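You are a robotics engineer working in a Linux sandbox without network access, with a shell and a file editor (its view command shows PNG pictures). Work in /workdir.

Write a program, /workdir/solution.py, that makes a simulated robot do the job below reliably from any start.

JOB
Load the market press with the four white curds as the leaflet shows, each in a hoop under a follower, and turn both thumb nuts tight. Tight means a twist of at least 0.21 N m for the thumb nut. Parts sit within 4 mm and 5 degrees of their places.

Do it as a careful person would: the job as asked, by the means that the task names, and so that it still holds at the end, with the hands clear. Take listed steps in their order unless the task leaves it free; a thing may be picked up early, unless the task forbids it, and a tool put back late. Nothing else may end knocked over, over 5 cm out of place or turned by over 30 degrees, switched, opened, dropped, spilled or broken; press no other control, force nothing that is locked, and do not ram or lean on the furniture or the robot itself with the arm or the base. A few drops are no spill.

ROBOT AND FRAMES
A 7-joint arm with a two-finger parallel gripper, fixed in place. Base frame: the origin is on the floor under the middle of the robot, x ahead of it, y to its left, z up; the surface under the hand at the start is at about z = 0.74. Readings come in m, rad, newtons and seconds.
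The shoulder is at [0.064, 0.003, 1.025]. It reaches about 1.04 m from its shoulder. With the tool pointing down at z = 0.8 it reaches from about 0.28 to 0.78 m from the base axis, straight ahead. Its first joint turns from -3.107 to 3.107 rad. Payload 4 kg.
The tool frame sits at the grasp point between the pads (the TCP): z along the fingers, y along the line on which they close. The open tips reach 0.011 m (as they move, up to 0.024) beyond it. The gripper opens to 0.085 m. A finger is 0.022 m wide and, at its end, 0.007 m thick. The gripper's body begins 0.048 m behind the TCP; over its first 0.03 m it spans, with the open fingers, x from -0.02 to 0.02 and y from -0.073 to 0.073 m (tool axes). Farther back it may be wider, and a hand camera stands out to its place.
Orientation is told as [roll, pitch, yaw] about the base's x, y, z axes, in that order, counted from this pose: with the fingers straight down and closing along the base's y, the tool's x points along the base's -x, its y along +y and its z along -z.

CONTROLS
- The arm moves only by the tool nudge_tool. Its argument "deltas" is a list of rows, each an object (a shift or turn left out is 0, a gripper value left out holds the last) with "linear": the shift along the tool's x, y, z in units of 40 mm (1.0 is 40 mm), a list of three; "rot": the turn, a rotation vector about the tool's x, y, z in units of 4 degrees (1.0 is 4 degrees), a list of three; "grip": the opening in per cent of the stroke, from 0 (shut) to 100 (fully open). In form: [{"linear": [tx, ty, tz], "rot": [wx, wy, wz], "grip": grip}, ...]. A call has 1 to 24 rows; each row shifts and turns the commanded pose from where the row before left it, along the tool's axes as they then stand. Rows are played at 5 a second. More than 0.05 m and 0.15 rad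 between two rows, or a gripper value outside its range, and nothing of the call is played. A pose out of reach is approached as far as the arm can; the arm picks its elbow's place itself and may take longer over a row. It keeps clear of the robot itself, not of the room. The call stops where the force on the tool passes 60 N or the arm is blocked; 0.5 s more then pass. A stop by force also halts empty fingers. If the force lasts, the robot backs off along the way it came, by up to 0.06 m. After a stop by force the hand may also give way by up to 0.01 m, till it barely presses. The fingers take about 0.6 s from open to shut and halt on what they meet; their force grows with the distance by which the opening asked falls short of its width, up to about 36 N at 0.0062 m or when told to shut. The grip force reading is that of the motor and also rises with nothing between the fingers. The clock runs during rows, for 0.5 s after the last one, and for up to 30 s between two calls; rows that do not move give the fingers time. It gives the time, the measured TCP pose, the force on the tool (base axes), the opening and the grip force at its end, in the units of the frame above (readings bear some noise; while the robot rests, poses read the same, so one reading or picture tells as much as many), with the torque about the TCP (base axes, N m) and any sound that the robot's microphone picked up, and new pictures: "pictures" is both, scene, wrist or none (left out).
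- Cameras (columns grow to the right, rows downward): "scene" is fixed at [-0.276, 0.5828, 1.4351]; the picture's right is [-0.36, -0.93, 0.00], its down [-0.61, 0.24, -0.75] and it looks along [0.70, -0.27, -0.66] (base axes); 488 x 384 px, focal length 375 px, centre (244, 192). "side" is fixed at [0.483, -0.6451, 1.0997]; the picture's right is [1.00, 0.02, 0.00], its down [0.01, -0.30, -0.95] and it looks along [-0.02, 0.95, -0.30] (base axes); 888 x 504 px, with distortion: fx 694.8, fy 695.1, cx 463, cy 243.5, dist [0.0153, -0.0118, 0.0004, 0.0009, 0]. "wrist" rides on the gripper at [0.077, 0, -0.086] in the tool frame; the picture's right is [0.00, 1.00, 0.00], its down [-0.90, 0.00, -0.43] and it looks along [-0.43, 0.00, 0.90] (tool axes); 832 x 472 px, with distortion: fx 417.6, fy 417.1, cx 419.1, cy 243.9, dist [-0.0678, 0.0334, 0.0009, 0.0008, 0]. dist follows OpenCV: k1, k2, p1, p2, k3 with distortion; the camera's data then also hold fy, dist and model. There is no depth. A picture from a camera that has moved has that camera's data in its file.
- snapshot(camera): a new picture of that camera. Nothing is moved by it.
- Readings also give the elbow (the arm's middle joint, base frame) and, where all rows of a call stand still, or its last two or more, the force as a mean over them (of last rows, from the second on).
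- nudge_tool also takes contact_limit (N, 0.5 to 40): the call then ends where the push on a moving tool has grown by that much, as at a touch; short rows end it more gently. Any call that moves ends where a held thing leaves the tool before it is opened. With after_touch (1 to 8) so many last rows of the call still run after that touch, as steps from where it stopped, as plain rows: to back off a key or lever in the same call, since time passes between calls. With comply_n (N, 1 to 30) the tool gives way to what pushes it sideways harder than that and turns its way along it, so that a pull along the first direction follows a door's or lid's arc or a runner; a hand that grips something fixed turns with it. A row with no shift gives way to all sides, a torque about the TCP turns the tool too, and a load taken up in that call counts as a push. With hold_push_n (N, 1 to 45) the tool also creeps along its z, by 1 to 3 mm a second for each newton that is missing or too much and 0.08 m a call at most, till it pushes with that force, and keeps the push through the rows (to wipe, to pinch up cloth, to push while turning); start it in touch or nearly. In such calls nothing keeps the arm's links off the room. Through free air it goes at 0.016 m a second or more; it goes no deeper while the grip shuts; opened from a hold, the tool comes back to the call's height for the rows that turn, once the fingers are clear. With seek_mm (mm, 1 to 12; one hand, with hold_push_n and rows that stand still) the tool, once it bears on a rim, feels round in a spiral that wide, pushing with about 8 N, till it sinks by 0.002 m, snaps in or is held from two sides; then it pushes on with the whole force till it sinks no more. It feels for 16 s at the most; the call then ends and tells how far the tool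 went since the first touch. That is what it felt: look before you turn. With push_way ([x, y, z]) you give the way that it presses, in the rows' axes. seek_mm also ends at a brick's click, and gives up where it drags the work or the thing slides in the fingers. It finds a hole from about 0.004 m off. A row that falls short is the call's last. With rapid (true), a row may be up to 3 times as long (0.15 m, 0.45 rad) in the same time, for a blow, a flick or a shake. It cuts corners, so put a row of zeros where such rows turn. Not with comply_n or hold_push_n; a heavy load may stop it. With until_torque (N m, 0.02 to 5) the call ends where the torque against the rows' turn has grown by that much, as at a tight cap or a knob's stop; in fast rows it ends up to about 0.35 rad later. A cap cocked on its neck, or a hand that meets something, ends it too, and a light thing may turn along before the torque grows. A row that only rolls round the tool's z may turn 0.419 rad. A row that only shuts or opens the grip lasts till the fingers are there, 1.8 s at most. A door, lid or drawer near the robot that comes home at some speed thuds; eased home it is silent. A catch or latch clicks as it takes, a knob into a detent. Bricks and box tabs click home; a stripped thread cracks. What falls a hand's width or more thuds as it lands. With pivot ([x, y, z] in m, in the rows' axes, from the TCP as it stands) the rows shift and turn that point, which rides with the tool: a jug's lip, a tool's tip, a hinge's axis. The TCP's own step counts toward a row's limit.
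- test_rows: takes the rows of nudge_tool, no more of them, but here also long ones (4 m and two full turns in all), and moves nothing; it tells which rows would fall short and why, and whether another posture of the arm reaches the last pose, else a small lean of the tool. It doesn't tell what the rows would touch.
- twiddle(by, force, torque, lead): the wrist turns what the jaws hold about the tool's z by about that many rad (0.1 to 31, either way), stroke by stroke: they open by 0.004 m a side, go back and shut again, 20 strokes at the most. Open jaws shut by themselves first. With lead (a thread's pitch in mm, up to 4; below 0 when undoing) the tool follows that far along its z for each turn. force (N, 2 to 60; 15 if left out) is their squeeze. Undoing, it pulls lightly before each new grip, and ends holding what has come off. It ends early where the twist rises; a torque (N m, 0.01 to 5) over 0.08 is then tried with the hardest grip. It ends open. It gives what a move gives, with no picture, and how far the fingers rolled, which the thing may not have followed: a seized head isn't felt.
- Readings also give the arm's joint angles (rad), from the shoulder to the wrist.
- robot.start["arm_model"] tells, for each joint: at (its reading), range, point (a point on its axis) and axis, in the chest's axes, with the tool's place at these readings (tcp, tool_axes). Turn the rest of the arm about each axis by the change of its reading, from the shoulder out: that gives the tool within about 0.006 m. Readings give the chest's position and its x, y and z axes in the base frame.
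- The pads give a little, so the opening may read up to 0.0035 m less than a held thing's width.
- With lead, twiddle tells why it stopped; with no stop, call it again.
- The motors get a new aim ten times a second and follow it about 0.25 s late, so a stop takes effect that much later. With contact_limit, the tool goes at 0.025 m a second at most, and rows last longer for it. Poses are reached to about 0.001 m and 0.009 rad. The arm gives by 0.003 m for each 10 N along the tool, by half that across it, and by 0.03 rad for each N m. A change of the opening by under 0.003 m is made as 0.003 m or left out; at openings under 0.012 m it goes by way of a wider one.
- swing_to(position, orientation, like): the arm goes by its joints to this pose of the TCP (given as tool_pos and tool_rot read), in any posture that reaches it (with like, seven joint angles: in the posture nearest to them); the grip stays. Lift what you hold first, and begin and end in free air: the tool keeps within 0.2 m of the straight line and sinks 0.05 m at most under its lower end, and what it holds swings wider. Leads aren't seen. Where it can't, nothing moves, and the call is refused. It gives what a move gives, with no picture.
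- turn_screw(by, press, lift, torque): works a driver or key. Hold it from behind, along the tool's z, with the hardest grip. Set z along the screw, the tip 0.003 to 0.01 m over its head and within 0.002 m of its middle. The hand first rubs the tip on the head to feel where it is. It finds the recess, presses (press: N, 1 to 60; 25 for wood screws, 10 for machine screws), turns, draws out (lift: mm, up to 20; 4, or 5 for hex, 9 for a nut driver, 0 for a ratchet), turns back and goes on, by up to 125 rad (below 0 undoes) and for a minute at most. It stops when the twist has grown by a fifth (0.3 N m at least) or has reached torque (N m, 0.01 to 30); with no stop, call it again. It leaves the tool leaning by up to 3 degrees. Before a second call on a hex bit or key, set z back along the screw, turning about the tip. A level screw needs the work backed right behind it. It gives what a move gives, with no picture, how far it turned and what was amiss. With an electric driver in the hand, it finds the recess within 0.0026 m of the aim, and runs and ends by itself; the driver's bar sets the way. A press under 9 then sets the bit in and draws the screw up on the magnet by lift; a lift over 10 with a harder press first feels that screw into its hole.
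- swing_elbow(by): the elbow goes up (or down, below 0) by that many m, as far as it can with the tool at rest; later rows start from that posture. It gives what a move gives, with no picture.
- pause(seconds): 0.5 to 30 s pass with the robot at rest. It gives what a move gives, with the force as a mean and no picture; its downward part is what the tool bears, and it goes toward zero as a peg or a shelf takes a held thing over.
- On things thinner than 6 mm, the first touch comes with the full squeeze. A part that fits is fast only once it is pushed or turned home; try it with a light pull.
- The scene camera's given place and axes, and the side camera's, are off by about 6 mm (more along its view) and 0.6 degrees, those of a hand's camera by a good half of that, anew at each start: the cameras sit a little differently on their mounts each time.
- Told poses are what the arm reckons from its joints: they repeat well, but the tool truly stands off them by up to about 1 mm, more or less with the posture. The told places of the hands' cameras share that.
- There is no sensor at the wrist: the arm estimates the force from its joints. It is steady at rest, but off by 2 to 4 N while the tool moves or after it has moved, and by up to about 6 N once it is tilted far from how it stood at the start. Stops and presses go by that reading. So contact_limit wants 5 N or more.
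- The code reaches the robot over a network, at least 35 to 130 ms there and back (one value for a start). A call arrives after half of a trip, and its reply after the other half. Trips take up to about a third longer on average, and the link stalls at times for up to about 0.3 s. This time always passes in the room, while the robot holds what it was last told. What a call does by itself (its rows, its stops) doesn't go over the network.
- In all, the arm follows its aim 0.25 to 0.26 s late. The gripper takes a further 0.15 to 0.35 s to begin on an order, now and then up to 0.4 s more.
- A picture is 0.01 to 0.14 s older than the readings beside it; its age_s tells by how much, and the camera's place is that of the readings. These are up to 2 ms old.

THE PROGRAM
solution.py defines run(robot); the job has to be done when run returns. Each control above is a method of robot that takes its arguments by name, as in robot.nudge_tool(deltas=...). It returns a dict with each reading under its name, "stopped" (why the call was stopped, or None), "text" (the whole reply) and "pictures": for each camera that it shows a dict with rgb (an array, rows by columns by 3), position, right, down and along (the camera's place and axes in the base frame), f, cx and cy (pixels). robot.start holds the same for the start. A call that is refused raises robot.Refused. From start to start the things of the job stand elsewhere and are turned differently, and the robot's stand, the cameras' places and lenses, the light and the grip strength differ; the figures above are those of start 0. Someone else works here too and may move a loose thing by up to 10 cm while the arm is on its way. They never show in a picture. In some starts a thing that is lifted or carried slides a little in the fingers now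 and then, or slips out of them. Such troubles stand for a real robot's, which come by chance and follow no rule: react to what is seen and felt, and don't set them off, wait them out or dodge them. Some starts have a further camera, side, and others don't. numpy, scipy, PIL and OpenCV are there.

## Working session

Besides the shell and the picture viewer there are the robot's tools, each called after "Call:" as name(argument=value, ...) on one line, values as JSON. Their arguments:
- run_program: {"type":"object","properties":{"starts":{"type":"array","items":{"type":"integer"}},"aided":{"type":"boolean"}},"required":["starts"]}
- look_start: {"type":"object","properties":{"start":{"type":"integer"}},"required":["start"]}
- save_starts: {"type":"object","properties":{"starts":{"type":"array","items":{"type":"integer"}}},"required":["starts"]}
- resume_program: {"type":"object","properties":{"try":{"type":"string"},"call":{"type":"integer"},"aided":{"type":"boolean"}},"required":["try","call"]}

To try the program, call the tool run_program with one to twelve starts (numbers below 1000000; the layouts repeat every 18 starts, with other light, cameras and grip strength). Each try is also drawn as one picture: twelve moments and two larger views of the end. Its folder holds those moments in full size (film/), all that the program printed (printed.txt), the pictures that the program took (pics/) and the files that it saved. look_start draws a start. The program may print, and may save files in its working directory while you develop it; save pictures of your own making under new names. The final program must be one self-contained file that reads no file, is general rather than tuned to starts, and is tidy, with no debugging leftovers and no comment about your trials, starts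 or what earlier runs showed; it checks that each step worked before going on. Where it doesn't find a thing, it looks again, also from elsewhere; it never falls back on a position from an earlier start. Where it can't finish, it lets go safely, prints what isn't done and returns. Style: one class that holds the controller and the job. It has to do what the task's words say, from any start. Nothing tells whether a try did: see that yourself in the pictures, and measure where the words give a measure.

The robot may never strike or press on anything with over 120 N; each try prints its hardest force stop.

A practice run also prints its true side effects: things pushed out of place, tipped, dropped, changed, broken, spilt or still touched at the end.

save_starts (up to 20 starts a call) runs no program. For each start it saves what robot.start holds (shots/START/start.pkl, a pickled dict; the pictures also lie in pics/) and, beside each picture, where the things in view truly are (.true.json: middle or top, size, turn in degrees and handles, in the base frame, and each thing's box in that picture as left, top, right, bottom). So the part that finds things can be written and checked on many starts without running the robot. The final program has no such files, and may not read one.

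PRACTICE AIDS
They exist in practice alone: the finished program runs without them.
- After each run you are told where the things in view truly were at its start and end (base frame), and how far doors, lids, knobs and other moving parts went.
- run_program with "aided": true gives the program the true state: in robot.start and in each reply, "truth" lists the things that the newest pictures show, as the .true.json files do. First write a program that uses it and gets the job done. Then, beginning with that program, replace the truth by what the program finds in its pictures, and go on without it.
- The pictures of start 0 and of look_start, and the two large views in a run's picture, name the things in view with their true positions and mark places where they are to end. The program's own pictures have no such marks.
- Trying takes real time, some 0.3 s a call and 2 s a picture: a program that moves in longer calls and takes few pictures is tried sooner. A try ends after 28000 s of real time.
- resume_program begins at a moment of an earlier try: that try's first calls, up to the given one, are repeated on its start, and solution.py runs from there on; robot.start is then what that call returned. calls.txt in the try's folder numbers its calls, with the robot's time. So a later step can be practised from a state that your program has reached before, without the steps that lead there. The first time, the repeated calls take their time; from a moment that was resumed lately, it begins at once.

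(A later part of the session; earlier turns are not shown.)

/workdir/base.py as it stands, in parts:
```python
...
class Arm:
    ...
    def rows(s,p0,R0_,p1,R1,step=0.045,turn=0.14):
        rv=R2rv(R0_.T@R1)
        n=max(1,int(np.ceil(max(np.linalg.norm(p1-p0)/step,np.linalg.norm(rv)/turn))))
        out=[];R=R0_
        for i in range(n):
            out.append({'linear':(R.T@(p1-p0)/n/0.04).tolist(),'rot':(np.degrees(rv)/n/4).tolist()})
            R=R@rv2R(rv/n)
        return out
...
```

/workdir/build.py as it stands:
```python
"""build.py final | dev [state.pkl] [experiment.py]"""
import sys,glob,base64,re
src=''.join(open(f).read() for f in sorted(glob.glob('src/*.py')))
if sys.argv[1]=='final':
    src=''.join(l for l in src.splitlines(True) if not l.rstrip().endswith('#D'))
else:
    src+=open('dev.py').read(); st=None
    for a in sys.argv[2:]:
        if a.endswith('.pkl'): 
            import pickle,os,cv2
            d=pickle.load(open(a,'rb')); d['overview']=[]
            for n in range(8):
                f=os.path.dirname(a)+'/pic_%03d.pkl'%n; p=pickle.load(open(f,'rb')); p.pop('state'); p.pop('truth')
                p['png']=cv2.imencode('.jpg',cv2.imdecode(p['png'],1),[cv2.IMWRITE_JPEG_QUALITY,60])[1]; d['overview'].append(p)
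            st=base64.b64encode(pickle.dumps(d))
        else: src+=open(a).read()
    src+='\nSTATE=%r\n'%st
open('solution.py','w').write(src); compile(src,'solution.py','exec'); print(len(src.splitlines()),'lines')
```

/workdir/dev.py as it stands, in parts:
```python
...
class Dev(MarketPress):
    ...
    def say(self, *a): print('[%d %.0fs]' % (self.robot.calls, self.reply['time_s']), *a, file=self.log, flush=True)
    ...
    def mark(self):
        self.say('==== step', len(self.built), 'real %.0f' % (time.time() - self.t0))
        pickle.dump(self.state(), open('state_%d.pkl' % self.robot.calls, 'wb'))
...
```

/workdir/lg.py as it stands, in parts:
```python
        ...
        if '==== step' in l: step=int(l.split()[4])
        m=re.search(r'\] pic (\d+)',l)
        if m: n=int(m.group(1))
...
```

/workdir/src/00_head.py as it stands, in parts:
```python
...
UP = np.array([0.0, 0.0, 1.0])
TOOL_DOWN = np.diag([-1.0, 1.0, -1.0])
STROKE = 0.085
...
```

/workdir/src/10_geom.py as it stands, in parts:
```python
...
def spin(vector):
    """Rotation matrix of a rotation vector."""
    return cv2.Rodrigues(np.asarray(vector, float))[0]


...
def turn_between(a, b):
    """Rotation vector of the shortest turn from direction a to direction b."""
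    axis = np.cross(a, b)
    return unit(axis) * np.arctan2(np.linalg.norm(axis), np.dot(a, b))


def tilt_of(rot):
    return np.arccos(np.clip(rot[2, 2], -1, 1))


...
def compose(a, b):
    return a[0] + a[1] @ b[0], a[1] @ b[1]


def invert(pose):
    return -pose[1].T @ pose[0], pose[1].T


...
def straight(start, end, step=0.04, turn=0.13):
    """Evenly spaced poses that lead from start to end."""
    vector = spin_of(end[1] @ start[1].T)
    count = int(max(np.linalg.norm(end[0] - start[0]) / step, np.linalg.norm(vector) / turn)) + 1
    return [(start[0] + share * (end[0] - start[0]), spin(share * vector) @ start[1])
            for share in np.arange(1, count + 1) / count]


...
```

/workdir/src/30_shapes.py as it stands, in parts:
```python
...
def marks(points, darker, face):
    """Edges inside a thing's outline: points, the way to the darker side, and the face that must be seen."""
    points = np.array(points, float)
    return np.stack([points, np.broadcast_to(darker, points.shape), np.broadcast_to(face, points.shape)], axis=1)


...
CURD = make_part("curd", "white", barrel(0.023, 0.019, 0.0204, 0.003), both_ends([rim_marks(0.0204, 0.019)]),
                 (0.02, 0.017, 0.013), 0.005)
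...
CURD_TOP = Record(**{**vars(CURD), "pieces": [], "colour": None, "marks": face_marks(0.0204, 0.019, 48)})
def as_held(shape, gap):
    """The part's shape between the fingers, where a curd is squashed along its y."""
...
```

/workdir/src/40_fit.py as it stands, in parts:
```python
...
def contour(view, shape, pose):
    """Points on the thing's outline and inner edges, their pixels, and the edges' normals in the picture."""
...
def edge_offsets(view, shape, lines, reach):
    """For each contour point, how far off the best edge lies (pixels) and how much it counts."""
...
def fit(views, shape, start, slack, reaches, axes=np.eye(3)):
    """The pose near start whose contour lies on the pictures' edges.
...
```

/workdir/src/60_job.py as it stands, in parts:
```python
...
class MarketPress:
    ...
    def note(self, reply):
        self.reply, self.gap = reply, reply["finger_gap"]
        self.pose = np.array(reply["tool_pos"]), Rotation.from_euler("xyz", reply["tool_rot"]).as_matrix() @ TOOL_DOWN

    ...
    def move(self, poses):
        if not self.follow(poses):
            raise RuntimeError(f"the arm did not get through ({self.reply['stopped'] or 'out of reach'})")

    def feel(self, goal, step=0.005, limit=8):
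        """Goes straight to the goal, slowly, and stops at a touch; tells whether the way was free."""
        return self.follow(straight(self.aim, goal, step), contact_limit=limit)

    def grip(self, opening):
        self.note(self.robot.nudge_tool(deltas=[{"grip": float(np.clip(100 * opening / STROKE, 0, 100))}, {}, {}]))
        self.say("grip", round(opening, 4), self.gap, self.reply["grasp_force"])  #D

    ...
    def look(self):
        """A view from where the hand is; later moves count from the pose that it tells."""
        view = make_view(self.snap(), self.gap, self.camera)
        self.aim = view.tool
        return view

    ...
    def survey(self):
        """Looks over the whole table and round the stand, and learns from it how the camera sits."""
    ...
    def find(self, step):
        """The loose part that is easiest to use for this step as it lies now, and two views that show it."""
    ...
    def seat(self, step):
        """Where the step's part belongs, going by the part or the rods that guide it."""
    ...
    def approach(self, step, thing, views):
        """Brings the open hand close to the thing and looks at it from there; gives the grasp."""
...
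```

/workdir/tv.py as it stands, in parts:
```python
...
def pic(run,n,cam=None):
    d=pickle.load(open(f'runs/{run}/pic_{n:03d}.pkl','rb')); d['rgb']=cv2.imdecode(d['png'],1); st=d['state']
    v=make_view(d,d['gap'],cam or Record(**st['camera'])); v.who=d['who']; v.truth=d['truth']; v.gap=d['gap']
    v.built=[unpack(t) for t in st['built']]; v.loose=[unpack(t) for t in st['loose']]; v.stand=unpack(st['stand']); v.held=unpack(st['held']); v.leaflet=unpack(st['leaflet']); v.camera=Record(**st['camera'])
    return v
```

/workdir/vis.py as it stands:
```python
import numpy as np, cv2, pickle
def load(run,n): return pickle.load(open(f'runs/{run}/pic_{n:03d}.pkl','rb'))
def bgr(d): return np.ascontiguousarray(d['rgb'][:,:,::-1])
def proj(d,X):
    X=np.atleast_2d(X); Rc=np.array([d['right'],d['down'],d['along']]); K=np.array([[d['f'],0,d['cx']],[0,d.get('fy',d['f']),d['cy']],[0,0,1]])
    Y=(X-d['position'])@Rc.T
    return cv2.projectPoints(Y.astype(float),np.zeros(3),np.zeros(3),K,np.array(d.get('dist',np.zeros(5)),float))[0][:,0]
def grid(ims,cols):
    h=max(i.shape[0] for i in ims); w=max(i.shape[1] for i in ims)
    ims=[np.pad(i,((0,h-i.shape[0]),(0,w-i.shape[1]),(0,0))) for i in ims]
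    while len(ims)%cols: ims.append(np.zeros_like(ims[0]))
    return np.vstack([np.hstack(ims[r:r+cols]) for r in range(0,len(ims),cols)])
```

```bash
cd /workdir && awk '/==== step 3 /,/==== step 5 /' runs/010_start0/log.txt | grep -v "\] pic\|guide\|seen" | cut -c1-130; awk '/==== step 10 /,/==== step 12 /' runs/010_start0/log.txt | grep "grasp\|close\|between\|grip\|lowered\|above\|placed" | cut -c1-130
```

```text
[147 226s] ==== step 3 real 367
[154 236s] grasp curd 0.34 0.0169 0.07 [ 0.169  0.575  0.79   0.006  0.001 -0.14 ] [0.002 0.    0.021] [0.   0.14 0.  ]
[156 243s] grip 0.07 0.0713 0.1
[158 244s] close [-0.1 -0.4 -0. ] [-0.  0.  0.] 0.87 0.95
[162 250s] between [ 0.1 -0.2  0.8] [-0.   0.1  0. ] 0.84
[163 252s] grip 0.041 0.0413 0.5
[166 254s] in hand [ 1.   0.3 -1.1] [ 0.1  0.2 -0. ] 0.83 [ 0.052  0.348 19.777] 0.0413
[166 254s] release 0.04 0.018 0.0357 [ 0.499  0.461  0.844 -0.47  -0.062 -0.12 ]
[169 259s] in hand [-0.1  0.  -0. ] [0.7 0.4 0. ] 0.76 [-0.056  0.39  19.776] 0.0413
[169 259s] error [  -1.     1.9 -164. ] [-0.9  0.3 -0.1]
[172 262s] in hand [-0.  -0.1  0.4] [-0.5 -0.   0. ] 0.82 [-0.09   0.332 20.139] 0.0413
[172 262s] error [ -0.5   0.4 -11.9] [ 0.5 -0.1 -0.1]
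[175 264s] in hand [ 0.   0.  -0.1] [0.  0.2 0. ] 0.82 [-0.056  0.381 20.069] 0.0413
[175 264s] error [-0.3 -0.2 -0.1] [0.1 0.3 0.3]
[177 267s] lowered True [-0.7  1.1 -0.8] [0.  0.2 0.4] [0.4, 0.0, 0.4]
[179 268s] in hand [-0.1 -0.1  0.2] [-0.2 -0.1 -0. ] 0.78 [-0.196  0.291 20.308] 0.0413
[179 268s] above -0.8
[180 269s] grip 0.058 0.0581 0.0
[186 275s] placed [-0.4  0.7 -0.3] [-0.5  0.7 -0. ] 0.88
[186 275s] ==== step 4 real 448
[192 283s] grasp curd 0.42 0.0173 0.07 [-0.013  0.485  0.79  -0.511 -0.068 -0.122] [0.002 0.    0.021] [0.   0.14 0.  ]
[194 290s] grip 0.07 0.0699 0.0
[196 291s] close [-0.2 -0.2  0. ] [-0. -0.  0.] 0.87 0.91
[200 297s] between [-0.3 -0.6  0.6] [-0.1 -0.1  0. ] 0.85
[201 298s] grip 0.041 0.04 2.6
[204 301s] in hand [ 0.9  0.3 -0.5] [0.1 0.5 0. ] 0.77 [-0.05   0.27  20.413] 0.04
[204 301s] release 0.13 0.0173 0.0351 [ 0.67   0.434  0.844  1.106  0.117 -0.06 ]
[208 309s] in hand [-0.6  0.1  5.2] [-1. -2.  0.] 0.72 [-0.696  0.394 25.645] 0.04
[208 309s] error [   1.7    0.1 -159.5] [1.6 1.2 0.2]
[211 312s] in hand [ 0.2 -0.1  0.2] [-0.1  0.6 -0. ] 0.71 [-0.54   0.304 25.822] 0.04
[211 312s] error [ -0.   -0.4 -12. ] [-0.9 -0.1  0.1]
[214 315s] in hand [ 0.2 -0.  -0.2] [-0.1 -0.2  0. ] 0.8 [-0.384  0.298 25.663] 0.04
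[214 315s] error [ 0.  -0.8  0.2] [ 0.2  0.1 -0.1]
[216 317s] lowered True [-0.1  0.2  0. ] [-0.3  0.   0.2] [0.6, 0.5, -0.6]
[218 318s] in hand [ 0.7 -0.  -0.6] [-0.2  0.   0.1] 0.77 [ 0.281  0.29  25.067] 0.04
[218 318s] above 1.5
[219 320s] grip 0.058 0.0575 0.1
[225 326s] placed [ 0.5 -0.6  1.1] [-0.6 -0.2  0. ] 1.0
[225 326s] ==== step 5 real 538
[447 610s] grasp curd 0.02 0.019 0.07 [0.118 0.465 0.79  0.075 0.    0.   ] [0.    0.    0.021] [0. 0. 0.]
[449 615s] grip 0.07 0.0713 0.1
[451 616s] close [-0.2 -0.4  0. ] [ 0.  0. -0.] 0.86 0.87
[455 621s] between [-0.3  0.   0.3] [-0. -0.  0.] 0.8
[456 623s] grip 0.041 0.0416 1.8
[470 638s] lowered True [-1.1  0.8  0.1] [-0.1  0.4 -0.1] [0.6, 1.7, -0.7]
[472 639s] above -0.2
[473 640s] grip 0.058 0.0583 0.0
[479 646s] placed [-0.8  0.1  1.6] [-0.3  0.4  0. ] 1.0
[485 652s] grasp curd 0.13 0.0201 0.07 [ 0.365  0.622  0.786 -1.074 -0.331 -0.135] [0.    0.    0.021] [0. 0. 0.]
[487 660s] grip 0.07 0.0705 0.1
[489 661s] close [-0.6 -0.4 -0.8] [ 0.  -0.9  0.3] 0.86 0.83
[493 666s] between [-0.1 -0.2  0.6] [-0.3 -0.3  0. ] 0.88
[494 668s] grip 0.041 0.04 3.6
[508 683s] lowered True [-0.1  0.5  0.1] [-0.1 -0.3  0.1] [0.1, -0.3, -0.6]
[510 684s] above 0.3
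[511 686s] grip 0.058 0.0575 0.1
[517 691s] placed [0.2 0.3 1.7] [0.1 0.4 0. ] 0.94
```

```bash
cd /workdir && awk '/==== step 3 /,/==== step 5 /' runs/010_start0/log.txt | grep "\] pic\|grip" | cut -c1-50 | tr '\n' ' '; cat > crop.py <<'E'
"""crop.py RUN n:x,y,w ..."""
from tv import *
ims=[]; cols=4; size=380
for a in sys.argv[2:]:
    if a[0]=='c': cols=int(a[1:]); continue
    n,*r=a.split(':'); x,y,w=map(int,r[0].split(',')) if r else (420,300,130)
    v=pic(sys.argv[1],int(n)); im=np.pad(v.rgb[:,:,::-1],((w,w),(w,w),(0,0)))[y:y+2*w,x:x+2*w]; im=cv2.resize(im,(size,size),interpolation=cv2.INTER_CUBIC); cv2.putText(im,n,(5,20),0,0.7,(0,255,255),2); ims.append(im)
cv2.imwrite('v/a.png',grid(ims,cols))
E
python3 crop.py 010_start0 44 45 49 50 55 56 60 61
```

```text
[151 233s] pic 42 [154 236s] pic 43 [156 243s] grip 0.07 0.0713 0.1 [158 244s] pic 44 [162 250s] pic 45 [163 252s] grip 0.041 0.0413 0.5 [166 254s] pic 46 [169 259s] pic 47 [172 262s] pic 48 [175 264s] pic 49 [179 268s] pic 50 [180 269s] grip 0.058 0.0581 0.0 [183 272s] pic 51 [186 275s] pic 52 [189 279s] pic 53 [192 283s] pic 54 [194 290s] grip 0.07 0.0699 0.0 [196 291s] pic 55 [200 297s] pic 56 [201 298s] grip 0.041 0.04 2.6 [204 301s] pic 57 [208 309s] pic 58 [211 312s] pic 59 [214 315s] pic 60 [218 318s] pic 61 [219 320s] grip 0.058 0.0575 0.1 [222 323s] pic 62 [225 326s] pic 63 
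```

View /workdir/v/a.png

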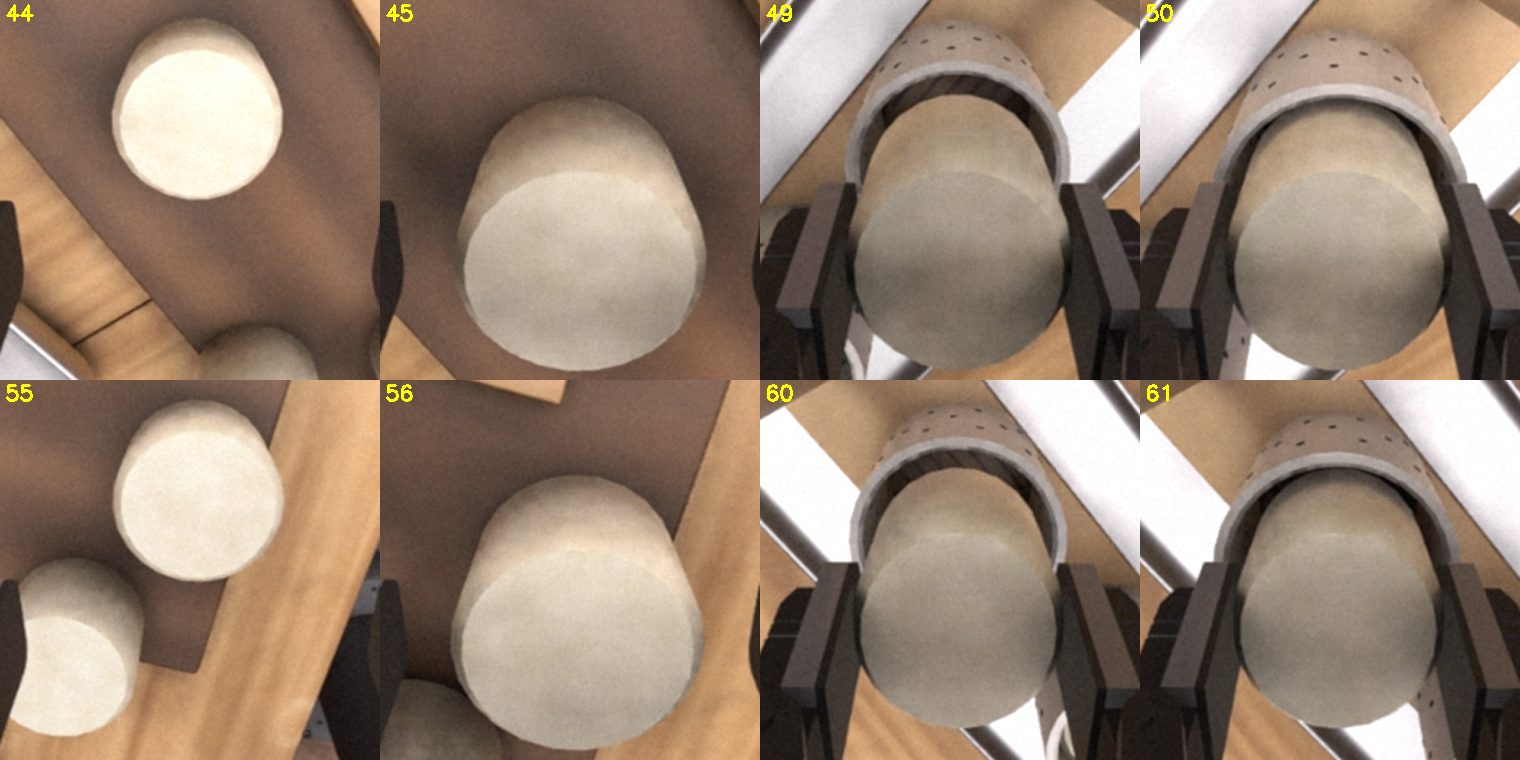

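```bash
cd /workdir && cat > t_dent.py <<'E'
from tv import *
import re
for run in sys.argv[1:]:
  L=open(f'runs/{run}/log.txt').read().splitlines(); n=0; g=''; last=[]
  for l in L:
    m=re.search(r'\] pic (\d+)',l)
    if m: n=int(m.group(1))
    if re.search(r'grip 0.04[0-9]* ',l): g=l.split('grip')[1]
    if 'grasp ' in l: gr=l
    if 'placed' in l and 'grasp curd' in gr and float(l.split()[-1])>0.45:
        v=pic(run,n-1); w=pic(run,n+1); seat=w.built[-1].pose
        if w.built[-1].shape is not CURD: continue
        rot=spin(turn_between(-v.tool[1][:,2],UP))@v.tool[1]@TOOL_DOWN; best=[]
        for sy in np.arange(0.86,1.03,0.01):
            m=CURD_TOP.marks.copy(); m[:,0,1]*=sy; sh=Record(**{**vars(CURD_TOP),'marks':m})
            p=fit([v],sh,(seat[0],rot),(0.005,0.005,0.003,0.01,0.01,0.01),(8,5,3,3)); c=contour(v,sh,p); mm,ww=edge_offsets(v,sh,c,3)
            best.append(((np.minimum(mm**2,2)*ww).sum()/ww.sum(),sy))
        print(run,n-1,g,'sy %.2f'%min(best)[1],gr[gr.index('['+'',3):][:50])
E
python3 t_dent.py 010_start0 010_start1 010_start2 010_start5
```

```text
010_start0 51  0.041 0.0413 0.5 sy 0.94 [ 0.169  0.575  0.79   0.006  0.001 -0.14 ] [0.002
010_start0 62  0.041 0.04 2.6 sy 1.00 [-0.013  0.485  0.79  -0.511 -0.068 -0.122] [0.002
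010_start0 134  0.041 0.0416 1.8 sy 1.00 [0.118 0.465 0.79  0.075 0.    0.   ] [0.    0.   
010_start0 145  0.041 0.04 3.6 sy 1.00 [ 0.365  0.622  0.786 -1.074 -0.331 -0.135] [0.   
010_start1 54  0.041 0.0416 1.7 sy 1.01 [ 0.159  0.455  0.79   0.043 -0.006  0.14 ] [-0.00
010_start1 65  0.041 0.0416 2.1 sy 1.00 [ 0.178  0.526  0.79   0.01   0.001 -0.139] [0.002
010_start1 136  0.041 0.0419 2.1 sy 1.00 [-0.148  0.562  0.79  -0.045  0.     0.   ] [0.   
010_start1 147  0.041 0.0412 1.9 sy 1.00 [ 0.237  0.599  0.79  -0.054  0.     0.   ] [0.   
010_start2 81  0.041 0.0416 2.3 sy 1.00 [-0.394  0.569  0.79   0.04   0.006 -0.139] [0.002
010_start2 92  0.041 0.0416 1.5 sy 1.00 [-0.567  0.493  0.79   0.071 -0.01   0.139] [-0.00
010_start2 171  0.041 0.0416 1.7 sy 1.00 [-0.615  0.419  0.79  -0.079  0.     0.   ] [0.   
010_start2 182  0.041 0.042 0.7 sy 0.95 [-0.746  0.36   0.79  -0.078  0.     0.   ] [0.   
010_start5 62  0.041 0.0396 1.2 sy 0.96 [ 0.472  0.644  0.79  -0.087  0.012  0.139] [-0.00
010_start5 96  0.041 0.0412 2.5 sy 1.00 [ 0.689  0.542  0.78  -0.159 -0.022 -0.138] [0.002
010_start5 167  0.041 0.0416 1.7 sy 1.00 [ 0.566  0.584  0.78  -0.023 -0.     0.   ] [0.   
```

```bash
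cd /workdir && cat > e_curd.py <<'E'
def width_of(v,pose):
    best=[]
    for sy in np.arange(0.85,1.03,0.01):
        sh=as_held(CURD,0.046*sy); p=fit([v],sh,pose,(0.003,0.003,0.001,0.01,0.01,0.01),(12,8,5,3,3)); mm,ww=edge_offsets(v,sh,contour(v,sh,p),3)
        best.append((((1-np.minimum(mm**2,2)/2)*ww).sum(),sy))
    return max(best)[1]
def EXPERIMENT(job):
    job.check_stand=lambda *a:None
    job.survey(); job.mark()
    step=job.steps[3]; job.built=[]; done=[]
    step=Record(**{**vars(step),'guide':None})
    job.release_for=lambda *a: Record(cost=0)
    ways=[(0.070,[0.041]),(0.050,[0.041]),(0.050,[0.047,0.044,0.041]),(0.056,[0.048,0.045,0.042])]
    k=int(abs(job.robot.start['tool_pos'][1])*1e4)%4
    for opening,asks in ways[k:]+ways[:k]:
        job.loose=[t for t in job.loose if not any(np.linalg.norm(t.pose[0]-d)<0.03 for d in done)]
        thing,views=job.find(step); done.append(thing.pose[0])
        grasp=job.approach(step,thing,views); job.move(straight(job.aim,grasp.start)); job.feel(grasp.tool)
        pose=compose(grasp.tool,invert(grasp.hold)); out=[]
        for n in range(10):
            job.grip(opening)
            for a in asks: job.grip(a)
            job.note(job.robot.pause(seconds=0.6)); g,f,fz=job.gap,job.reply['grasp_force'],job.reply['ft_force'][2]
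            job.grip(0.06); w=width_of(job.look(),pose); out.append('%.0f/%.1f/%.0f'%(g*1000,f,w*100))
            if w<0.955: break
        job.say('RESULT',opening,len(asks),'t%.0f'%np.degrees(tilt_of(pose[1])),' '.join(out))
        job.move(straight(job.aim,grasp.start))
E
python3 build.py dev e_curd.py
```

```text
1413 lines
```

Call:
run_program(starts=[1,2,6])

```text
start 1: the program ran to its end; ended at 359 s after 259 calls; force stops 0; side effects: none; picture: runs/011_start1/film.png
truly, at the start (base frame, m): press stand middle [0.43, 0.305, 0.85], turned -130.0 degrees; drain plank middle [0.67, 0.041, 0.76], turned 37.0 degrees; cheese hoop middle [0.22, 0.674, 0.773], turned -82.0 degrees; white curd middle [0.617, -0.082, 0.769], turned 36.0 degrees; wooden follower middle [0.396, 0.539, 0.765], turned 89.0 degrees; cheese hoop middle [0.191, 0.549, 0.777], turned -38.0 degrees; white curd middle [0.58, 0.095, 0.769], turned -53.0 degrees; wooden follower middle [0.329, 0.44, 0.765], turned -38.0 degrees; drain plank middle [0.789, 0.026, 0.76], turned -138.0 degrees; cheese hoop middle [0.335, 0.589, 0.777], turned -132.0 degrees; white curd middle [0.642, 0.142, 0.769], turned -53.0 degrees; wooden follower middle [0.281, 0.356, 0.765], turned 65.0 degrees; cheese hoop middle [0.088, 0.513, 0.773], turned -144.0 degrees; white curd middle [0.508, 0.073, 0.769], turned 146.0 degrees; wooden follower middle [0.206, 0.427, 0.765], turned -38.0 degrees; pressing bar middle [0.161, 0.371, 0.76], turned -38.0 degrees
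truly, at the end (base frame, m): press stand middle [0.43, 0.305, 0.85], turned -130.0 degrees; drain plank middle [0.67, 0.041, 0.76], turned 37.0 degrees; cheese hoop middle [0.22, 0.674, 0.773], turned -82.0 degrees; white curd middle [0.617, -0.082, 0.769], turned 36.0 degrees; wooden follower middle [0.396, 0.539, 0.765], turned 89.0 degrees; cheese hoop middle [0.191, 0.549, 0.777], turned -38.0 degrees; white curd middle [0.58, 0.095, 0.769], turned -52.0 degrees; wooden follower middle [0.329, 0.44, 0.765], turned -38.0 degrees; drain plank middle [0.789, 0.026, 0.76], turned -138.0 degrees; cheese hoop middle [0.335, 0.589, 0.777], turned -132.0 degrees; white curd middle [0.644, 0.142, 0.769], turned -52.0 degrees; wooden follower middle [0.281, 0.356, 0.765], turned 65.0 degrees; cheese hoop middle [0.088, 0.513, 0.773], turned -144.0 degrees; white curd middle [0.509, 0.072, 0.769], turned 145.0 degrees; wooden follower middle [0.206, 0.427, 0.765], turned -38.0 degrees; pressing bar middle [0.161, 0.371, 0.76], turned -38.0 degrees

start 2: the program ran to its end; ended at 432 s after 306 calls; force stops 0; side effects: none; picture: runs/011_start2/film.png
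truly, at the start (base frame, m): press stand middle [0.493, -0.011, 0.85], turned -26.0 degrees; drain plank middle [0.443, -0.339, 0.76], turned 1.0 degrees; cheese hoop middle [0.581, 0.386, 0.777], turned 117.0 degrees; white curd middle [0.324, -0.245, 0.769], turned -89.0 degrees; wooden follower middle [0.607, 0.165, 0.762], turned -83.0 degrees; cheese hoop middle [0.488, 0.354, 0.777], turned -96.0 degrees; white curd middle [0.402, -0.243, 0.769], turned -89.0 degrees; wooden follower middle [0.525, 0.167, 0.765], turned -79.0 degrees; drain plank middle [0.446, -0.426, 0.76], turned 1.0 degrees; cheese hoop middle [0.565, 0.258, 0.777], turned -96.0 degrees; white curd middle [0.474, -0.265, 0.769], turned -49.0 degrees; wooden follower middle [0.386, 0.187, 0.765], turned -96.0 degrees; cheese hoop middle [0.48, 0.267, 0.777], turned -96.0 degrees; white curd middle [0.587, -0.22, 0.769], turned -33.0 degrees; wooden follower middle [0.378, 0.262, 0.765], turned 100.0 degrees; pressing bar middle [0.322, 0.282, 0.76], turned -96.0 degrees
truly, at the end (base frame, m): press stand middle [0.493, -0.011, 0.85], turned -26.0 degrees; drain plank middle [0.443, -0.339, 0.76], turned 1.0 degrees; cheese hoop middle [0.581, 0.386, 0.777], turned 117.0 degrees; white curd middle [0.324, -0.245, 0.769], turned -90.0 degrees; wooden follower middle [0.607, 0.165, 0.762], turned -83.0 degrees; cheese hoop middle [0.488, 0.354, 0.777], turned -96.0 degrees; white curd middle [0.402, -0.243, 0.769], turned -87.0 degrees; wooden follower middle [0.525, 0.167, 0.765], turned -79.0 degrees; drain plank middle [0.446, -0.426, 0.76], turned 1.0 degrees; cheese hoop middle [0.565, 0.258, 0.777], turned -96.0 degrees; white curd middle [0.474, -0.266, 0.769], turned -48.0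 degrees; wooden follower middle [0.386, 0.187, 0.765], turned -96.0 degrees; cheese hoop middle [0.48, 0.267, 0.777], turned -96.0 degrees; white curd middle [0.586, -0.22, 0.769], turned -32.0 degrees; wooden follower middle [0.378, 0.262, 0.765], turned 100.0 degrees; pressing bar middle [0.322, 0.282, 0.76], turned -96.0 degrees

start 6: the program ran to its end; ended at 451 s after 323 calls; force stops 0; side effects: none; picture: runs/011_start6/film.png
truly, at the start (base frame, m): press stand middle [0.414, 0.394, 0.85], turned -50.0 degrees; drain plank middle [0.648, 0.159, 0.76], turned 41.0 degrees; cheese hoop middle [0.227, 0.758, 0.777], turned -74.0 degrees; white curd middle [0.454, 0.16, 0.769], turned -92.0 degrees; wooden follower middle [0.384, 0.612, 0.765], turned 122.0 degrees; cheese hoop middle [0.147, 0.669, 0.777], turned -44.0 degrees; white curd middle [0.548, 0.184, 0.769], turned 13.0 degrees; wooden follower middle [0.262, 0.524, 0.765], turned 51.0 degrees; drain plank middle [0.705, 0.093, 0.76], turned 41.0 degrees; cheese hoop middle [0.285, 0.647, 0.777], turned -40.0 degrees; white curd middle [0.614, 0.258, 0.769], turned -49.0 degrees; wooden follower middle [0.214, 0.484, 0.765], turned -44.0 degrees; cheese hoop middle [0.211, 0.607, 0.777], turned -44.0 degrees; white curd middle [0.645, 0.357, 0.767], turned -20.0 degrees; wooden follower middle [0.151, 0.546, 0.765], turned -44.0 degrees; pressing bar middle [0.101, 0.494, 0.76], turned -44.0 degrees
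truly, at the end (base frame, m): press stand middle [0.414, 0.394, 0.85], turned -50.0 degrees; drain plank middle [0.648, 0.159, 0.76], turned 41.0 degrees; cheese hoop middle [0.227, 0.758, 0.777], turned -74.0 degrees; white curd middle [0.455, 0.16, 0.769], turned -92.0 degrees; wooden follower middle [0.384, 0.612, 0.765], turned 122.0 degrees; cheese hoop middle [0.147, 0.669, 0.777], turned -44.0 degrees; white curd middle [0.549, 0.184, 0.769], turned 11.0 degrees; wooden follower middle [0.262, 0.524, 0.765], turned 51.0 degrees; drain plank middle [0.705, 0.093, 0.76], turned 41.0 degrees; cheese hoop middle [0.285, 0.647, 0.777], turned -40.0 degrees; white curd middle [0.615, 0.258, 0.769], turned -51.0 degrees; wooden follower middle [0.214, 0.484, 0.765], turned -44.0 degrees; cheese hoop middle [0.211, 0.607, 0.777], turned -44.0 degrees; white curd middle [0.644, 0.358, 0.766], turned -21.0 degrees; wooden follower middle [0.151, 0.546, 0.765], turned -44.0 degrees; pressing bar middle [0.101, 0.494, 0.76], turned -44.0 degrees
```

```bash
cd /workdir && grep -h "RESULT\|Error" runs/011*/log.txt | cut -d' ' -f4- | sort
```

```text
0.05 1 t0 42/1.9/103 42/2.5/103 51/0.0/95
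0.05 1 t0 42/2.1/103 41/0.7/94
0.05 1 t27 41/1.8/99 42/1.7/103 42/1.8/103 34/9.5/94
0.05 3 t0 41/1.8/99 41/2.5/99 41/2.1/99 41/2.2/99 41/1.8/99 41/2.5/99 41/2.3/99 41/2.4/99 41/1.8/99 41/2.4/99
0.05 3 t0 41/2.1/103 41/2.1/103 41/2.4/103 40/2.5/103 41/2.3/103 41/2.4/103 40/3.1/103 40/2.3/103 41/2.1/103 41/1.8/103
0.05 3 t0 41/2.5/103 41/2.7/103 42/2.3/103 42/2.2/99 41/0.0/95
0.056 3 t0 42/1.2/103 42/1.1/103 42/1.7/103 42/1.8/103 42/1.0/103 43/1.1/103 42/1.4/103 42/0.8/103 42/0.4/103 42/1.1/103
0.056 3 t0 42/1.2/103 42/1.7/103 42/2.9/103 42/1.3/103 42/1.8/103 42/1.2/96 42/1.1/96 42/0.6/96 41/2.0/96 41/1.2/96
0.056 3 t0 42/1.6/103 42/1.0/103 42/1.8/103 42/2.1/103 42/1.6/103 42/2.2/103 42/1.5/103 42/1.7/103 42/1.9/103 42/1.4/103
0.07 1 t0 42/1.6/103 40/2.5/103 42/2.3/103 42/1.8/103 41/2.9/103 41/2.3/103 41/2.1/103 41/2.1/103 42/2.2/103 42/2.5/103
0.07 1 t0 42/1.9/103 41/2.4/103 42/2.1/103 42/1.8/103 42/0.7/98 41/1.8/98 42/1.7/98 42/0.8/95
0.07 1 t0 42/2.9/103 42/1.8/103 42/2.8/103 42/1.9/103 42/2.0/99 42/1.6/103 42/2.3/103 42/1.1/95
```

```bash
cd /workdir && python3 - <<'E'
import re,glob,collections,numpy as np
for d in sorted(glob.glob('runs/011*')):
    T={int(l.split()[0]):float(l.split()[1]) for l in open(d+'/calls.txt') if l[0].isdigit()}
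    prev=None; rows=[]
    for l in open(d+'/log.txt'):
        m=re.match(r'\[(\d+) \S+ grip (\S+) (\S+) (\S+)',l)
        if m:
            n=int(m.group(1)); a,g,f=map(float,m.group(2,3,4)); rows.append((n,T[n]-T[n-1],prev,a,g,f)); prev=g
    du=np.array([r[1] for r in rows]); print(d,np.percentile(du,[0,10,50,90,100]))
    for r in rows:
        if abs(r[3]-r[4])>0.0016: print('   call %d dur %.1f from %s ask %s got %s f %s'%r)
E
```

```text
runs/011_start1 [1.1 1.2 1.6 1.8 2.5]
   call 246 dur 1.9 from 0.0452 ask 0.041 got 0.0436 f 8.0
   call 254 dur 1.7 from 0.0425 ask 0.041 got 0.0436 f 7.0
runs/011_start2 [1.2 1.2 1.6 1.8 2.7]
runs/011_start6 [1.1 1.2 1.6 1.8 2.5]
   call 74 dur 1.2 from 0.0472 ask 0.044 got 0.0423 f 1.8
   call 245 dur 2.0 from 0.0704 ask 0.041 got 0.0448 f 0.0
   call 318 dur 2.2 from 0.05 ask 0.041 got 0.0452 f 0.0
```

```bash
cd /workdir && cat > e_grip.py <<'E'
def EXPERIMENT(job):
    r=job.robot
    t=r.test_rows(deltas=[{"linear":[0,0,0.01]}]); job.say('test_rows',list(t.keys()),t['text'][:300])
    t=r.snapshot(camera='wrist'); job.say('snap',list(t.keys()))
    pc=lambda o:100*o/STROKE
    for name,rows in (('tiny',lambda o,s:[{"grip":pc(o),"linear":[0,0,0.002*s]}]),('only',lambda o,s:[{"grip":pc(o)}]),('ramp',None)):
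        for n in range(50):
            o=(0.050,0.060)[n%2]; s=1-2*(n%2)
            t0=r.pause(seconds=0.5)['time_s']
            if rows: a=r.nudge_tool(deltas=rows(o,s))
            else: a=r.nudge_tool(deltas=[{"grip":pc(o+s*0.001*k),"linear":[0,0,0.0002*s]} for k in range(9,-1,-1)])
            out=[(a['time_s']-t0,a['finger_gap'],a['grasp_force'])]
            for k in range(3):
                a=r.pause(seconds=0.5); out.append((a['time_s']-t0,a['finger_gap'],a['grasp_force']))
            job.say('T',name,o,' '.join('%.1f:%.1f/%.0f'%(t,g*1000,f) for t,g,f in out))
E
python3 build.py dev e_grip.py
```

```text
1401 lines
```

Call:
run_program(starts=[1])

```text
start 1: the program ran to its end; ended at 894 s after 752 calls; force stops 0; side effects: none; picture: runs/012_start1/film.png
truly, at the start (base frame, m): press stand middle [0.43, 0.305, 0.85], turned -130.0 degrees; drain plank middle [0.67, 0.041, 0.76], turned 37.0 degrees; cheese hoop middle [0.22, 0.674, 0.773], turned -82.0 degrees; white curd middle [0.617, -0.082, 0.769], turned 36.0 degrees; wooden follower middle [0.396, 0.539, 0.765], turned 89.0 degrees; cheese hoop middle [0.191, 0.549, 0.777], turned -38.0 degrees; white curd middle [0.58, 0.095, 0.769], turned -53.0 degrees; wooden follower middle [0.329, 0.44, 0.765], turned -38.0 degrees; drain plank middle [0.789, 0.026, 0.76], turned -138.0 degrees; cheese hoop middle [0.335, 0.589, 0.777], turned -132.0 degrees; white curd middle [0.642, 0.142, 0.769], turned -53.0 degrees; wooden follower middle [0.281, 0.356, 0.765], turned 65.0 degrees; cheese hoop middle [0.088, 0.513, 0.773], turned -144.0 degrees; white curd middle [0.508, 0.073, 0.769], turned 146.0 degrees; wooden follower middle [0.206, 0.427, 0.765], turned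 -38.0 degrees; pressing bar middle [0.161, 0.371, 0.76], turned -38.0 degrees
truly, at the end (base frame, m): press stand middle [0.43, 0.305, 0.85], turned -130.0 degrees; drain plank middle [0.67, 0.041, 0.76], turned 37.0 degrees; cheese hoop middle [0.22, 0.674, 0.773], turned -82.0 degrees; white curd middle [0.617, -0.082, 0.769], turned 36.0 degrees; wooden follower middle [0.396, 0.539, 0.765], turned 89.0 degrees; cheese hoop middle [0.191, 0.549, 0.777], turned -38.0 degrees; white curd middle [0.58, 0.095, 0.769], turned -53.0 degrees; wooden follower middle [0.329, 0.44, 0.765], turned -38.0 degrees; drain plank middle [0.789, 0.026, 0.76], turned -138.0 degrees; cheese hoop middle [0.335, 0.589, 0.777], turned -132.0 degrees; white curd middle [0.642, 0.142, 0.769], turned -53.0 degrees; wooden follower middle [0.281, 0.356, 0.765], turned 65.0 degrees; cheese hoop middle [0.088, 0.513, 0.773], turned -144.0 degrees; white curd middle [0.508, 0.073, 0.769], turned 146.0 degrees; wooden follower middle [0.206, 0.427, 0.765], turned -38.0 degrees; pressing bar middle [0.161, 0.371, 0.76], turned -38.0 degrees
```

```bash
cd /workdir && head -3 runs/012*/log.txt | cut -c1-600; python3 - <<'E'
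import glob,re
import numpy as np
for name in ('tiny','only','ramp'):
    L=[l.split()[4:] for l in open(glob.glob('runs/012*/log.txt')[0]) if ' T '+name in l]
    print(name,len(L)); k=0
    for l in L:
        g=[float(re.split('[:/]',x)[1]) for x in l[1:]]; o=float(l[0])*1000; k+=1
        if max(abs(x-o) for x in g[(name=='tiny'):])>1.3 or k<4: print('  ',' '.join(l))
E
```

```text
[1 0s] test_rows ['stopped', 'text', 'every row is in reach', 'pictures'] every row is in reach
[2 0s] snap ['stopped', 'text', 'taken', 'pictures']
[7 0s] T tiny 0.05 1.4:50.0/0 2.4:50.0/0 3.5:50.0/0 4.6:50.0/0
tiny 50
   0.05 1.4:50.0/0 2.4:50.0/0 3.5:50.0/0 4.6:50.0/0
   0.06 1.2:59.9/0 2.2:59.9/0 3.3:59.9/0 4.3:59.9/0
   0.05 1.1:50.0/0 2.2:50.0/0 3.2:50.0/0 4.3:50.0/0
only 50
   0.05 1.2:50.0/0 2.2:50.0/0 3.3:50.0/0 4.3:50.0/0
   0.06 1.1:59.9/0 2.2:59.9/0 3.2:59.9/0 4.3:59.9/0
   0.05 1.1:50.0/0 2.2:50.0/0 3.2:50.0/0 4.3:50.0/0
ramp 50
   0.05 2.5:52.0/0 3.6:52.0/0 4.6:52.0/0 5.7:52.0/0
   0.06 3.0:60.5/0 4.1:60.5/0 5.1:60.5/0 6.2:60.5/0
   0.05 3.5:49.1/0 4.6:49.1/0 5.6:49.1/0 6.7:49.1/0
   0.06 2.5:58.3/0 3.6:58.3/0 4.6:58.3/0 5.7:58.3/0
   0.05 2.8:51.7/0 3.8:51.7/0 4.9:51.7/0 5.9:51.7/0
   0.05 2.5:51.7/0 3.6:51.7/0 4.6:51.7/0 5.7:51.7/0
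   0.05 2.5:51.7/0 3.6:51.7/0 4.7:51.7/0 5.7:51.7/0
   0.05 2.5:51.7/0 3.6:51.7/0 4.6:51.7/0 5.7:51.7/0
```

```bash
cd /workdir && python3 - <<'E'
import glob,re
for name in ('tiny','only','ramp'):
    L=[l.split()[5] for l in open(glob.glob('runs/012*/log.txt')[0]) if ' T '+name in l]
    print(name,' '.join(L))
E
python3 - <<'E'
import re,glob,collections,numpy as np
# durations of the grips that preceded a dent in run 011
for d in sorted(glob.glob('/workdir/runs/011*')):
    T={int(l.split()[0]):float(l.split()[1]) for l in open(d+'/calls.txt') if l[0].isdigit()}
    rows=[]
    for l in open(d+'/log.txt'):
        m=re.match(r'\[(\d+) \S+ grip (\S+) (\S+) (\S+)',l)
        if m and float(m.group(2))<0.046: n=int(m.group(1)); rows.append('%.0f>%.1f(%.1fs,%sN)'%(float(m.group(2))*1000,float(m.group(3))*1000,T[n]-T[n-1],m.group(4)))
        if 'RESULT' in l:
            if '/9' in l.split()[-1][-4:] and not l.strip().endswith('99'): print(l.split()[3:5],' '.join(rows[-12:]))
            rows=[]
E
```

```text
tiny 1.4:50.0/0 1.2:59.9/0 1.1:50.0/0 1.1:59.9/0 1.2:50.0/0 1.2:59.9/0 0.9:50.0/0 1.1:59.9/0 1.2:50.0/0 1.1:59.9/0 1.1:50.0/0 1.2:59.9/0 1.2:50.0/0 1.2:59.9/0 1.2:50.0/0 1.1:59.9/0 1.2:50.0/0 1.4:59.9/0 1.2:50.0/0 1.6:59.9/0 1.2:50.0/0 1.2:59.9/0 1.1:50.0/0 1.2:59.9/0 1.2:50.0/0 1.2:59.9/0 1.5:50.0/0 1.1:59.9/0 1.1:50.0/0 1.2:59.9/0 1.2:50.0/0 1.1:59.9/0 1.0:50.0/0 1.2:59.9/0 1.0:50.0/0 1.2:59.9/0 1.2:50.0/0 0.9:59.9/0 1.1:50.0/0 1.0:59.9/0 1.0:50.0/0 1.1:59.9/0 1.1:50.0/0 1.2:59.9/0 1.2:50.0/0 1.0:59.9/0 1.1:50.0/0 1.1:59.9/0 1.2:50.0/0 1.2:59.9/0
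only 1.2:50.0/0 1.1:59.9/0 1.1:50.0/0 1.2:59.9/0 1.2:50.0/0 1.1:59.9/0 1.1:50.0/0 1.1:59.9/0 1.2:50.0/0 1.2:59.9/0 1.2:50.0/0 1.1:59.9/0 1.1:50.0/0 1.1:59.9/0 1.2:50.0/0 1.2:59.9/0 1.2:50.0/0 1.2:59.9/0 1.2:50.0/0 1.2:59.9/0 1.1:50.0/0 1.1:59.9/0 1.1:50.0/0 1.2:59.9/0 1.2:50.0/0 1.2:59.9/0 1.2:50.0/0 1.1:59.9/0 1.1:50.0/0 1.1:59.9/0 1.2:50.0/0 1.1:59.9/0 1.1:50.0/0 1.0:59.9/0 1.2:50.0/0 1.2:59.9/0 1.2:50.0/0 1.1:59.9/0 1.0:50.0/0 1.2:59.9/0 0.9:50.0/0 1.1:59.9/0 1.2:50.0/0 1.2:59.9/0 1.2:50.0/0 1.1:59.9/0 1.1:50.0/0 1.0:59.9/0 1.2:50.0/0 1.2:59.9/0
ramp 2.5:52.0/0 3.0:60.5/0 3.5:49.1/0 2.8:59.9/0 2.6:50.0/0 3.0:59.9/0 3.0:51.1/0 2.6:59.2/0 2.6:50.4/0 3.1:59.9/0 2.5:51.1/0 3.0:61.2/0 3.3:49.1/0 2.6:59.9/0 3.1:49.1/0 2.8:60.5/0 2.7:51.1/0 3.1:61.2/0 3.3:49.1/0 3.1:60.5/0 2.7:51.1/0 3.0:61.2/0 3.0:49.1/0 3.1:60.5/0 2.6:51.1/0 3.1:61.2/0 2.6:50.8/0 3.2:60.8/0 2.5:50.4/0 2.5:58.3/0 3.4:49.7/0 3.2:60.8/0 2.5:50.4/0 2.6:60.5/0 2.8:51.7/0 3.1:60.5/0 2.5:51.7/0 3.1:60.5/0 2.5:51.7/0 3.0:59.6/0 3.4:48.8/0 2.5:59.9/0 2.5:51.7/0 3.0:59.6/0 3.1:49.7/0 3.1:60.8/0 3.2:50.8/0 3.0:60.8/0 3.3:50.8/0 2.8:59.2/0
['0.07', '1'] 41>41.9(1.6s,1.6N) 41>41.6(1.8s,2.8N) 41>41.6(2.2s,1.5N) 41>41.6(2.2s,1.8N) 41>41.6(1.7s,2.0N) 41>41.9(1.7s,1.7N) 41>41.6(1.5s,2.2N) 41>40.3(2.1s,25.6N)
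['0.05', '1'] 41>41.6(1.6s,1.7N) 41>41.2(2.5s,1.4N)
['0.05', '3'] 44>44.5(1.1s,1.1N) 41>41.2(1.4s,2.2N) 44>44.5(1.1s,0.5N) 41>41.2(1.4s,1.8N) 44>43.9(1.1s,1.1N) 41>41.6(1.6s,2.2N) 44>45.2(1.8s,0.0N) 41>43.6(1.9s,8.0N) 44>42.5(1.1s,1.4N) 41>43.6(1.7s,7.0N)
['0.05', '1'] 41>42.0(1.6s,1.5N) 41>41.6(1.6s,1.7N) 41>42.0(2.3s,0.1N)
['0.07', '1'] 41>41.6(1.6s,1.8N) 41>40.8(1.6s,1.8N) 41>41.6(1.8s,2.4N) 41>41.6(2.2s,1.7N) 41>42.0(2.4s,2.8N) 41>41.2(2.1s,1.3N) 41>41.6(1.8s,1.2N) 41>42.0(2.7s,0.9N)
['0.056', '3'] 45>45.6(1.2s,0.4N) 42>42.0(1.6s,2.2N) 45>45.2(1.1s,0.4N) 42>42.3(1.7s,0.7N) 45>45.2(1.1s,0.1N) 42>42.3(1.2s,0.2N) 45>45.2(1.1s,0.1N) 42>42.3(1.2s,0.6N) 45>45.2(1.2s,0.1N) 42>40.8(1.2s,1.7N) 45>45.6(1.2s,0.0N) 42>41.3(1.1s,1.6N)
['0.05', '1'] 41>41.3(2.5s,1.8N) 41>42.0(1.5s,1.9N) 41>41.3(1.5s,2.1N) 41>45.2(2.2s,0.0N)
```

```bash
cd /workdir && python3 - <<'E'
s=open('e_curd.py').read()
a=s.index("    ways=")
s=s[:a]+'''    ways=[('V1',[[0.048],[0.045],[0.042]]),('V2',[[0.049],[0.046],[0.043]]),('V3',[[0.0475,0.0445,0.0415]]),('V4',[[0.048],[0.042]])]
    k=int(abs(job.robot.start['tool_pos'][1])*1e4)%4
    for name,calls in ways[k:]+ways[:k]:
        job.loose=[t for t in job.loose if not any(np.linalg.norm(t.pose[0]-d)<0.03 for d in done)]
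        thing,views=job.find(step); done.append(thing.pose[0])
        grasp=job.approach(step,thing,views); job.move(straight(job.aim,grasp.start)); job.feel(grasp.tool)
        pose=compose(grasp.tool,invert(grasp.hold)); out=[]
        for n in range(36):
            for rows in calls:
                t0=job.reply['time_s']; job.note(job.robot.nudge_tool(deltas=[{'grip':100*a/STROKE} for a in rows]))
            g,f,d=job.gap,job.reply['grasp_force'],job.reply['time_s']-t0
            if n==0: job.say('TEXT',job.reply['text'][:200])
            job.note(job.robot.nudge_tool(deltas=[{},{},{}]))
            out.append('%.1f/%.0f/%.1f'%(g*1000,f,d)+('>%.1f'%(job.gap*1000) if abs(job.gap-g)>0.0005 else ''))
            job.note(job.robot.nudge_tool(deltas=[{'grip':68}]))
            if n%6==5: out.append('[%.0f]'%(100*width_of(job.look(),pose)))
        job.say('RESULT',name,'t%.0f'%np.degrees(tilt_of(pose[1])),' '.join(out))
        job.move(straight(job.aim,grasp.start))
'''
open('e_curd.py','w').write(s)
E
python3 build.py dev e_curd.py
```

```text
1416 lines
```

Call:
run_program(starts=[1,2])

```text
start 1: the program ran to its end; ended at 901 s after 739 calls; force stops 0; side effects: none; picture: runs/013_start1/film.png
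truly, at the start (base frame, m): press stand middle [0.43, 0.305, 0.85], turned -130.0 degrees; drain plank middle [0.67, 0.041, 0.76], turned 37.0 degrees; cheese hoop middle [0.22, 0.674, 0.773], turned -82.0 degrees; white curd middle [0.617, -0.082, 0.769], turned 36.0 degrees; wooden follower middle [0.396, 0.539, 0.765], turned 89.0 degrees; cheese hoop middle [0.191, 0.549, 0.777], turned -38.0 degrees; white curd middle [0.58, 0.095, 0.769], turned -53.0 degrees; wooden follower middle [0.329, 0.44, 0.765], turned -38.0 degrees; drain plank middle [0.789, 0.026, 0.76], turned -138.0 degrees; cheese hoop middle [0.335, 0.589, 0.777], turned -132.0 degrees; white curd middle [0.642, 0.142, 0.769], turned -53.0 degrees; wooden follower middle [0.281, 0.356, 0.765], turned 65.0 degrees; cheese hoop middle [0.088, 0.513, 0.773], turned -144.0 degrees; white curd middle [0.508, 0.073, 0.769], turned 146.0 degrees; wooden follower middle [0.206, 0.427, 0.765], turned -38.0 degrees; pressing bar middle [0.161, 0.371, 0.76], turned -38.0 degrees
truly, at the end (base frame, m): press stand middle [0.43, 0.305, 0.85], turned -130.0 degrees; drain plank middle [0.67, 0.041, 0.76], turned 37.0 degrees; cheese hoop middle [0.22, 0.674, 0.773], turned -82.0 degrees; white curd middle [0.618, -0.081, 0.769], turned 35.0 degrees; wooden follower middle [0.396, 0.539, 0.765], turned 89.0 degrees; cheese hoop middle [0.191, 0.549, 0.777], turned -38.0 degrees; white curd middle [0.581, 0.094, 0.769], turned -52.0 degrees; wooden follower middle [0.329, 0.44, 0.765], turned -38.0 degrees; drain plank middle [0.789, 0.026, 0.76], turned -138.0 degrees; cheese hoop middle [0.335, 0.589, 0.777], turned -132.0 degrees; white curd middle [0.644, 0.142, 0.769], turned -47.0 degrees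; wooden follower middle [0.281, 0.356, 0.765], turned 65.0 degrees; cheese hoop middle [0.088, 0.513, 0.773], turned -144.0 degrees; white curd middle [0.509, 0.074, 0.769], turned 145.0 degrees; wooden follower middle [0.206, 0.427, 0.765], turned -38.0 degrees; pressing bar middle [0.161, 0.371, 0.76], turned -38.0 degrees

start 2: the program ran to its end; ended at 951 s after 740 calls; force stops 0; side effects: none; picture: runs/013_start2/film.png
truly, at the start (base frame, m): press stand middle [0.493, -0.011, 0.85], turned -26.0 degrees; drain plank middle [0.443, -0.339, 0.76], turned 1.0 degrees; cheese hoop middle [0.581, 0.386, 0.777], turned 117.0 degrees; white curd middle [0.324, -0.245, 0.769], turned -89.0 degrees; wooden follower middle [0.607, 0.165, 0.762], turned -83.0 degrees; cheese hoop middle [0.488, 0.354, 0.777], turned -96.0 degrees; white curd middle [0.402, -0.243, 0.769], turned -89.0 degrees; wooden follower middle [0.525, 0.167, 0.765], turned -79.0 degrees; drain plank middle [0.446, -0.426, 0.76], turned 1.0 degrees; cheese hoop middle [0.565, 0.258, 0.777], turned -96.0 degrees; white curd middle [0.474, -0.265, 0.769], turned -49.0 degrees; wooden follower middle [0.386, 0.187, 0.765], turned -96.0 degrees; cheese hoop middle [0.48, 0.267, 0.777], turned -96.0 degrees; white curd middle [0.587, -0.22, 0.769], turned -33.0 degrees; wooden follower middle [0.378, 0.262, 0.765], turned 100.0 degrees; pressing bar middle [0.322, 0.282, 0.76], turned -96.0 degrees
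truly, at the end (base frame, m): press stand middle [0.493, -0.011, 0.85], turned -26.0 degrees; drain plank middle [0.443, -0.339, 0.76], turned 1.0 degrees; cheese hoop middle [0.581, 0.386, 0.777], turned 117.0 degrees; white curd middle [0.325, -0.245, 0.769], turned -94.0 degrees; wooden follower middle [0.607, 0.165, 0.762], turned -83.0 degrees; cheese hoop middle [0.488, 0.354, 0.777], turned -96.0 degrees; white curd middle [0.403, -0.244, 0.769], turned -94.0 degrees; wooden follower middle [0.525, 0.167, 0.765], turned -79.0 degrees; drain plank middle [0.446, -0.426, 0.76], turned 1.0 degrees; cheese hoop middle [0.565, 0.258, 0.777], turned -96.0 degrees; white curd middle [0.475, -0.266, 0.769], turned -47.0 degrees; wooden follower middle [0.386, 0.187, 0.765], turned -96.0 degrees; cheese hoop middle [0.48, 0.267, 0.777], turned -96.0 degrees; white curd middle [0.586, -0.221, 0.769], turned -33.0 degrees; wooden follower middle [0.378, 0.262, 0.765], turned 100.0 degrees; pressing bar middle [0.322, 0.282, 0.76], turned -96.0 degrees
```

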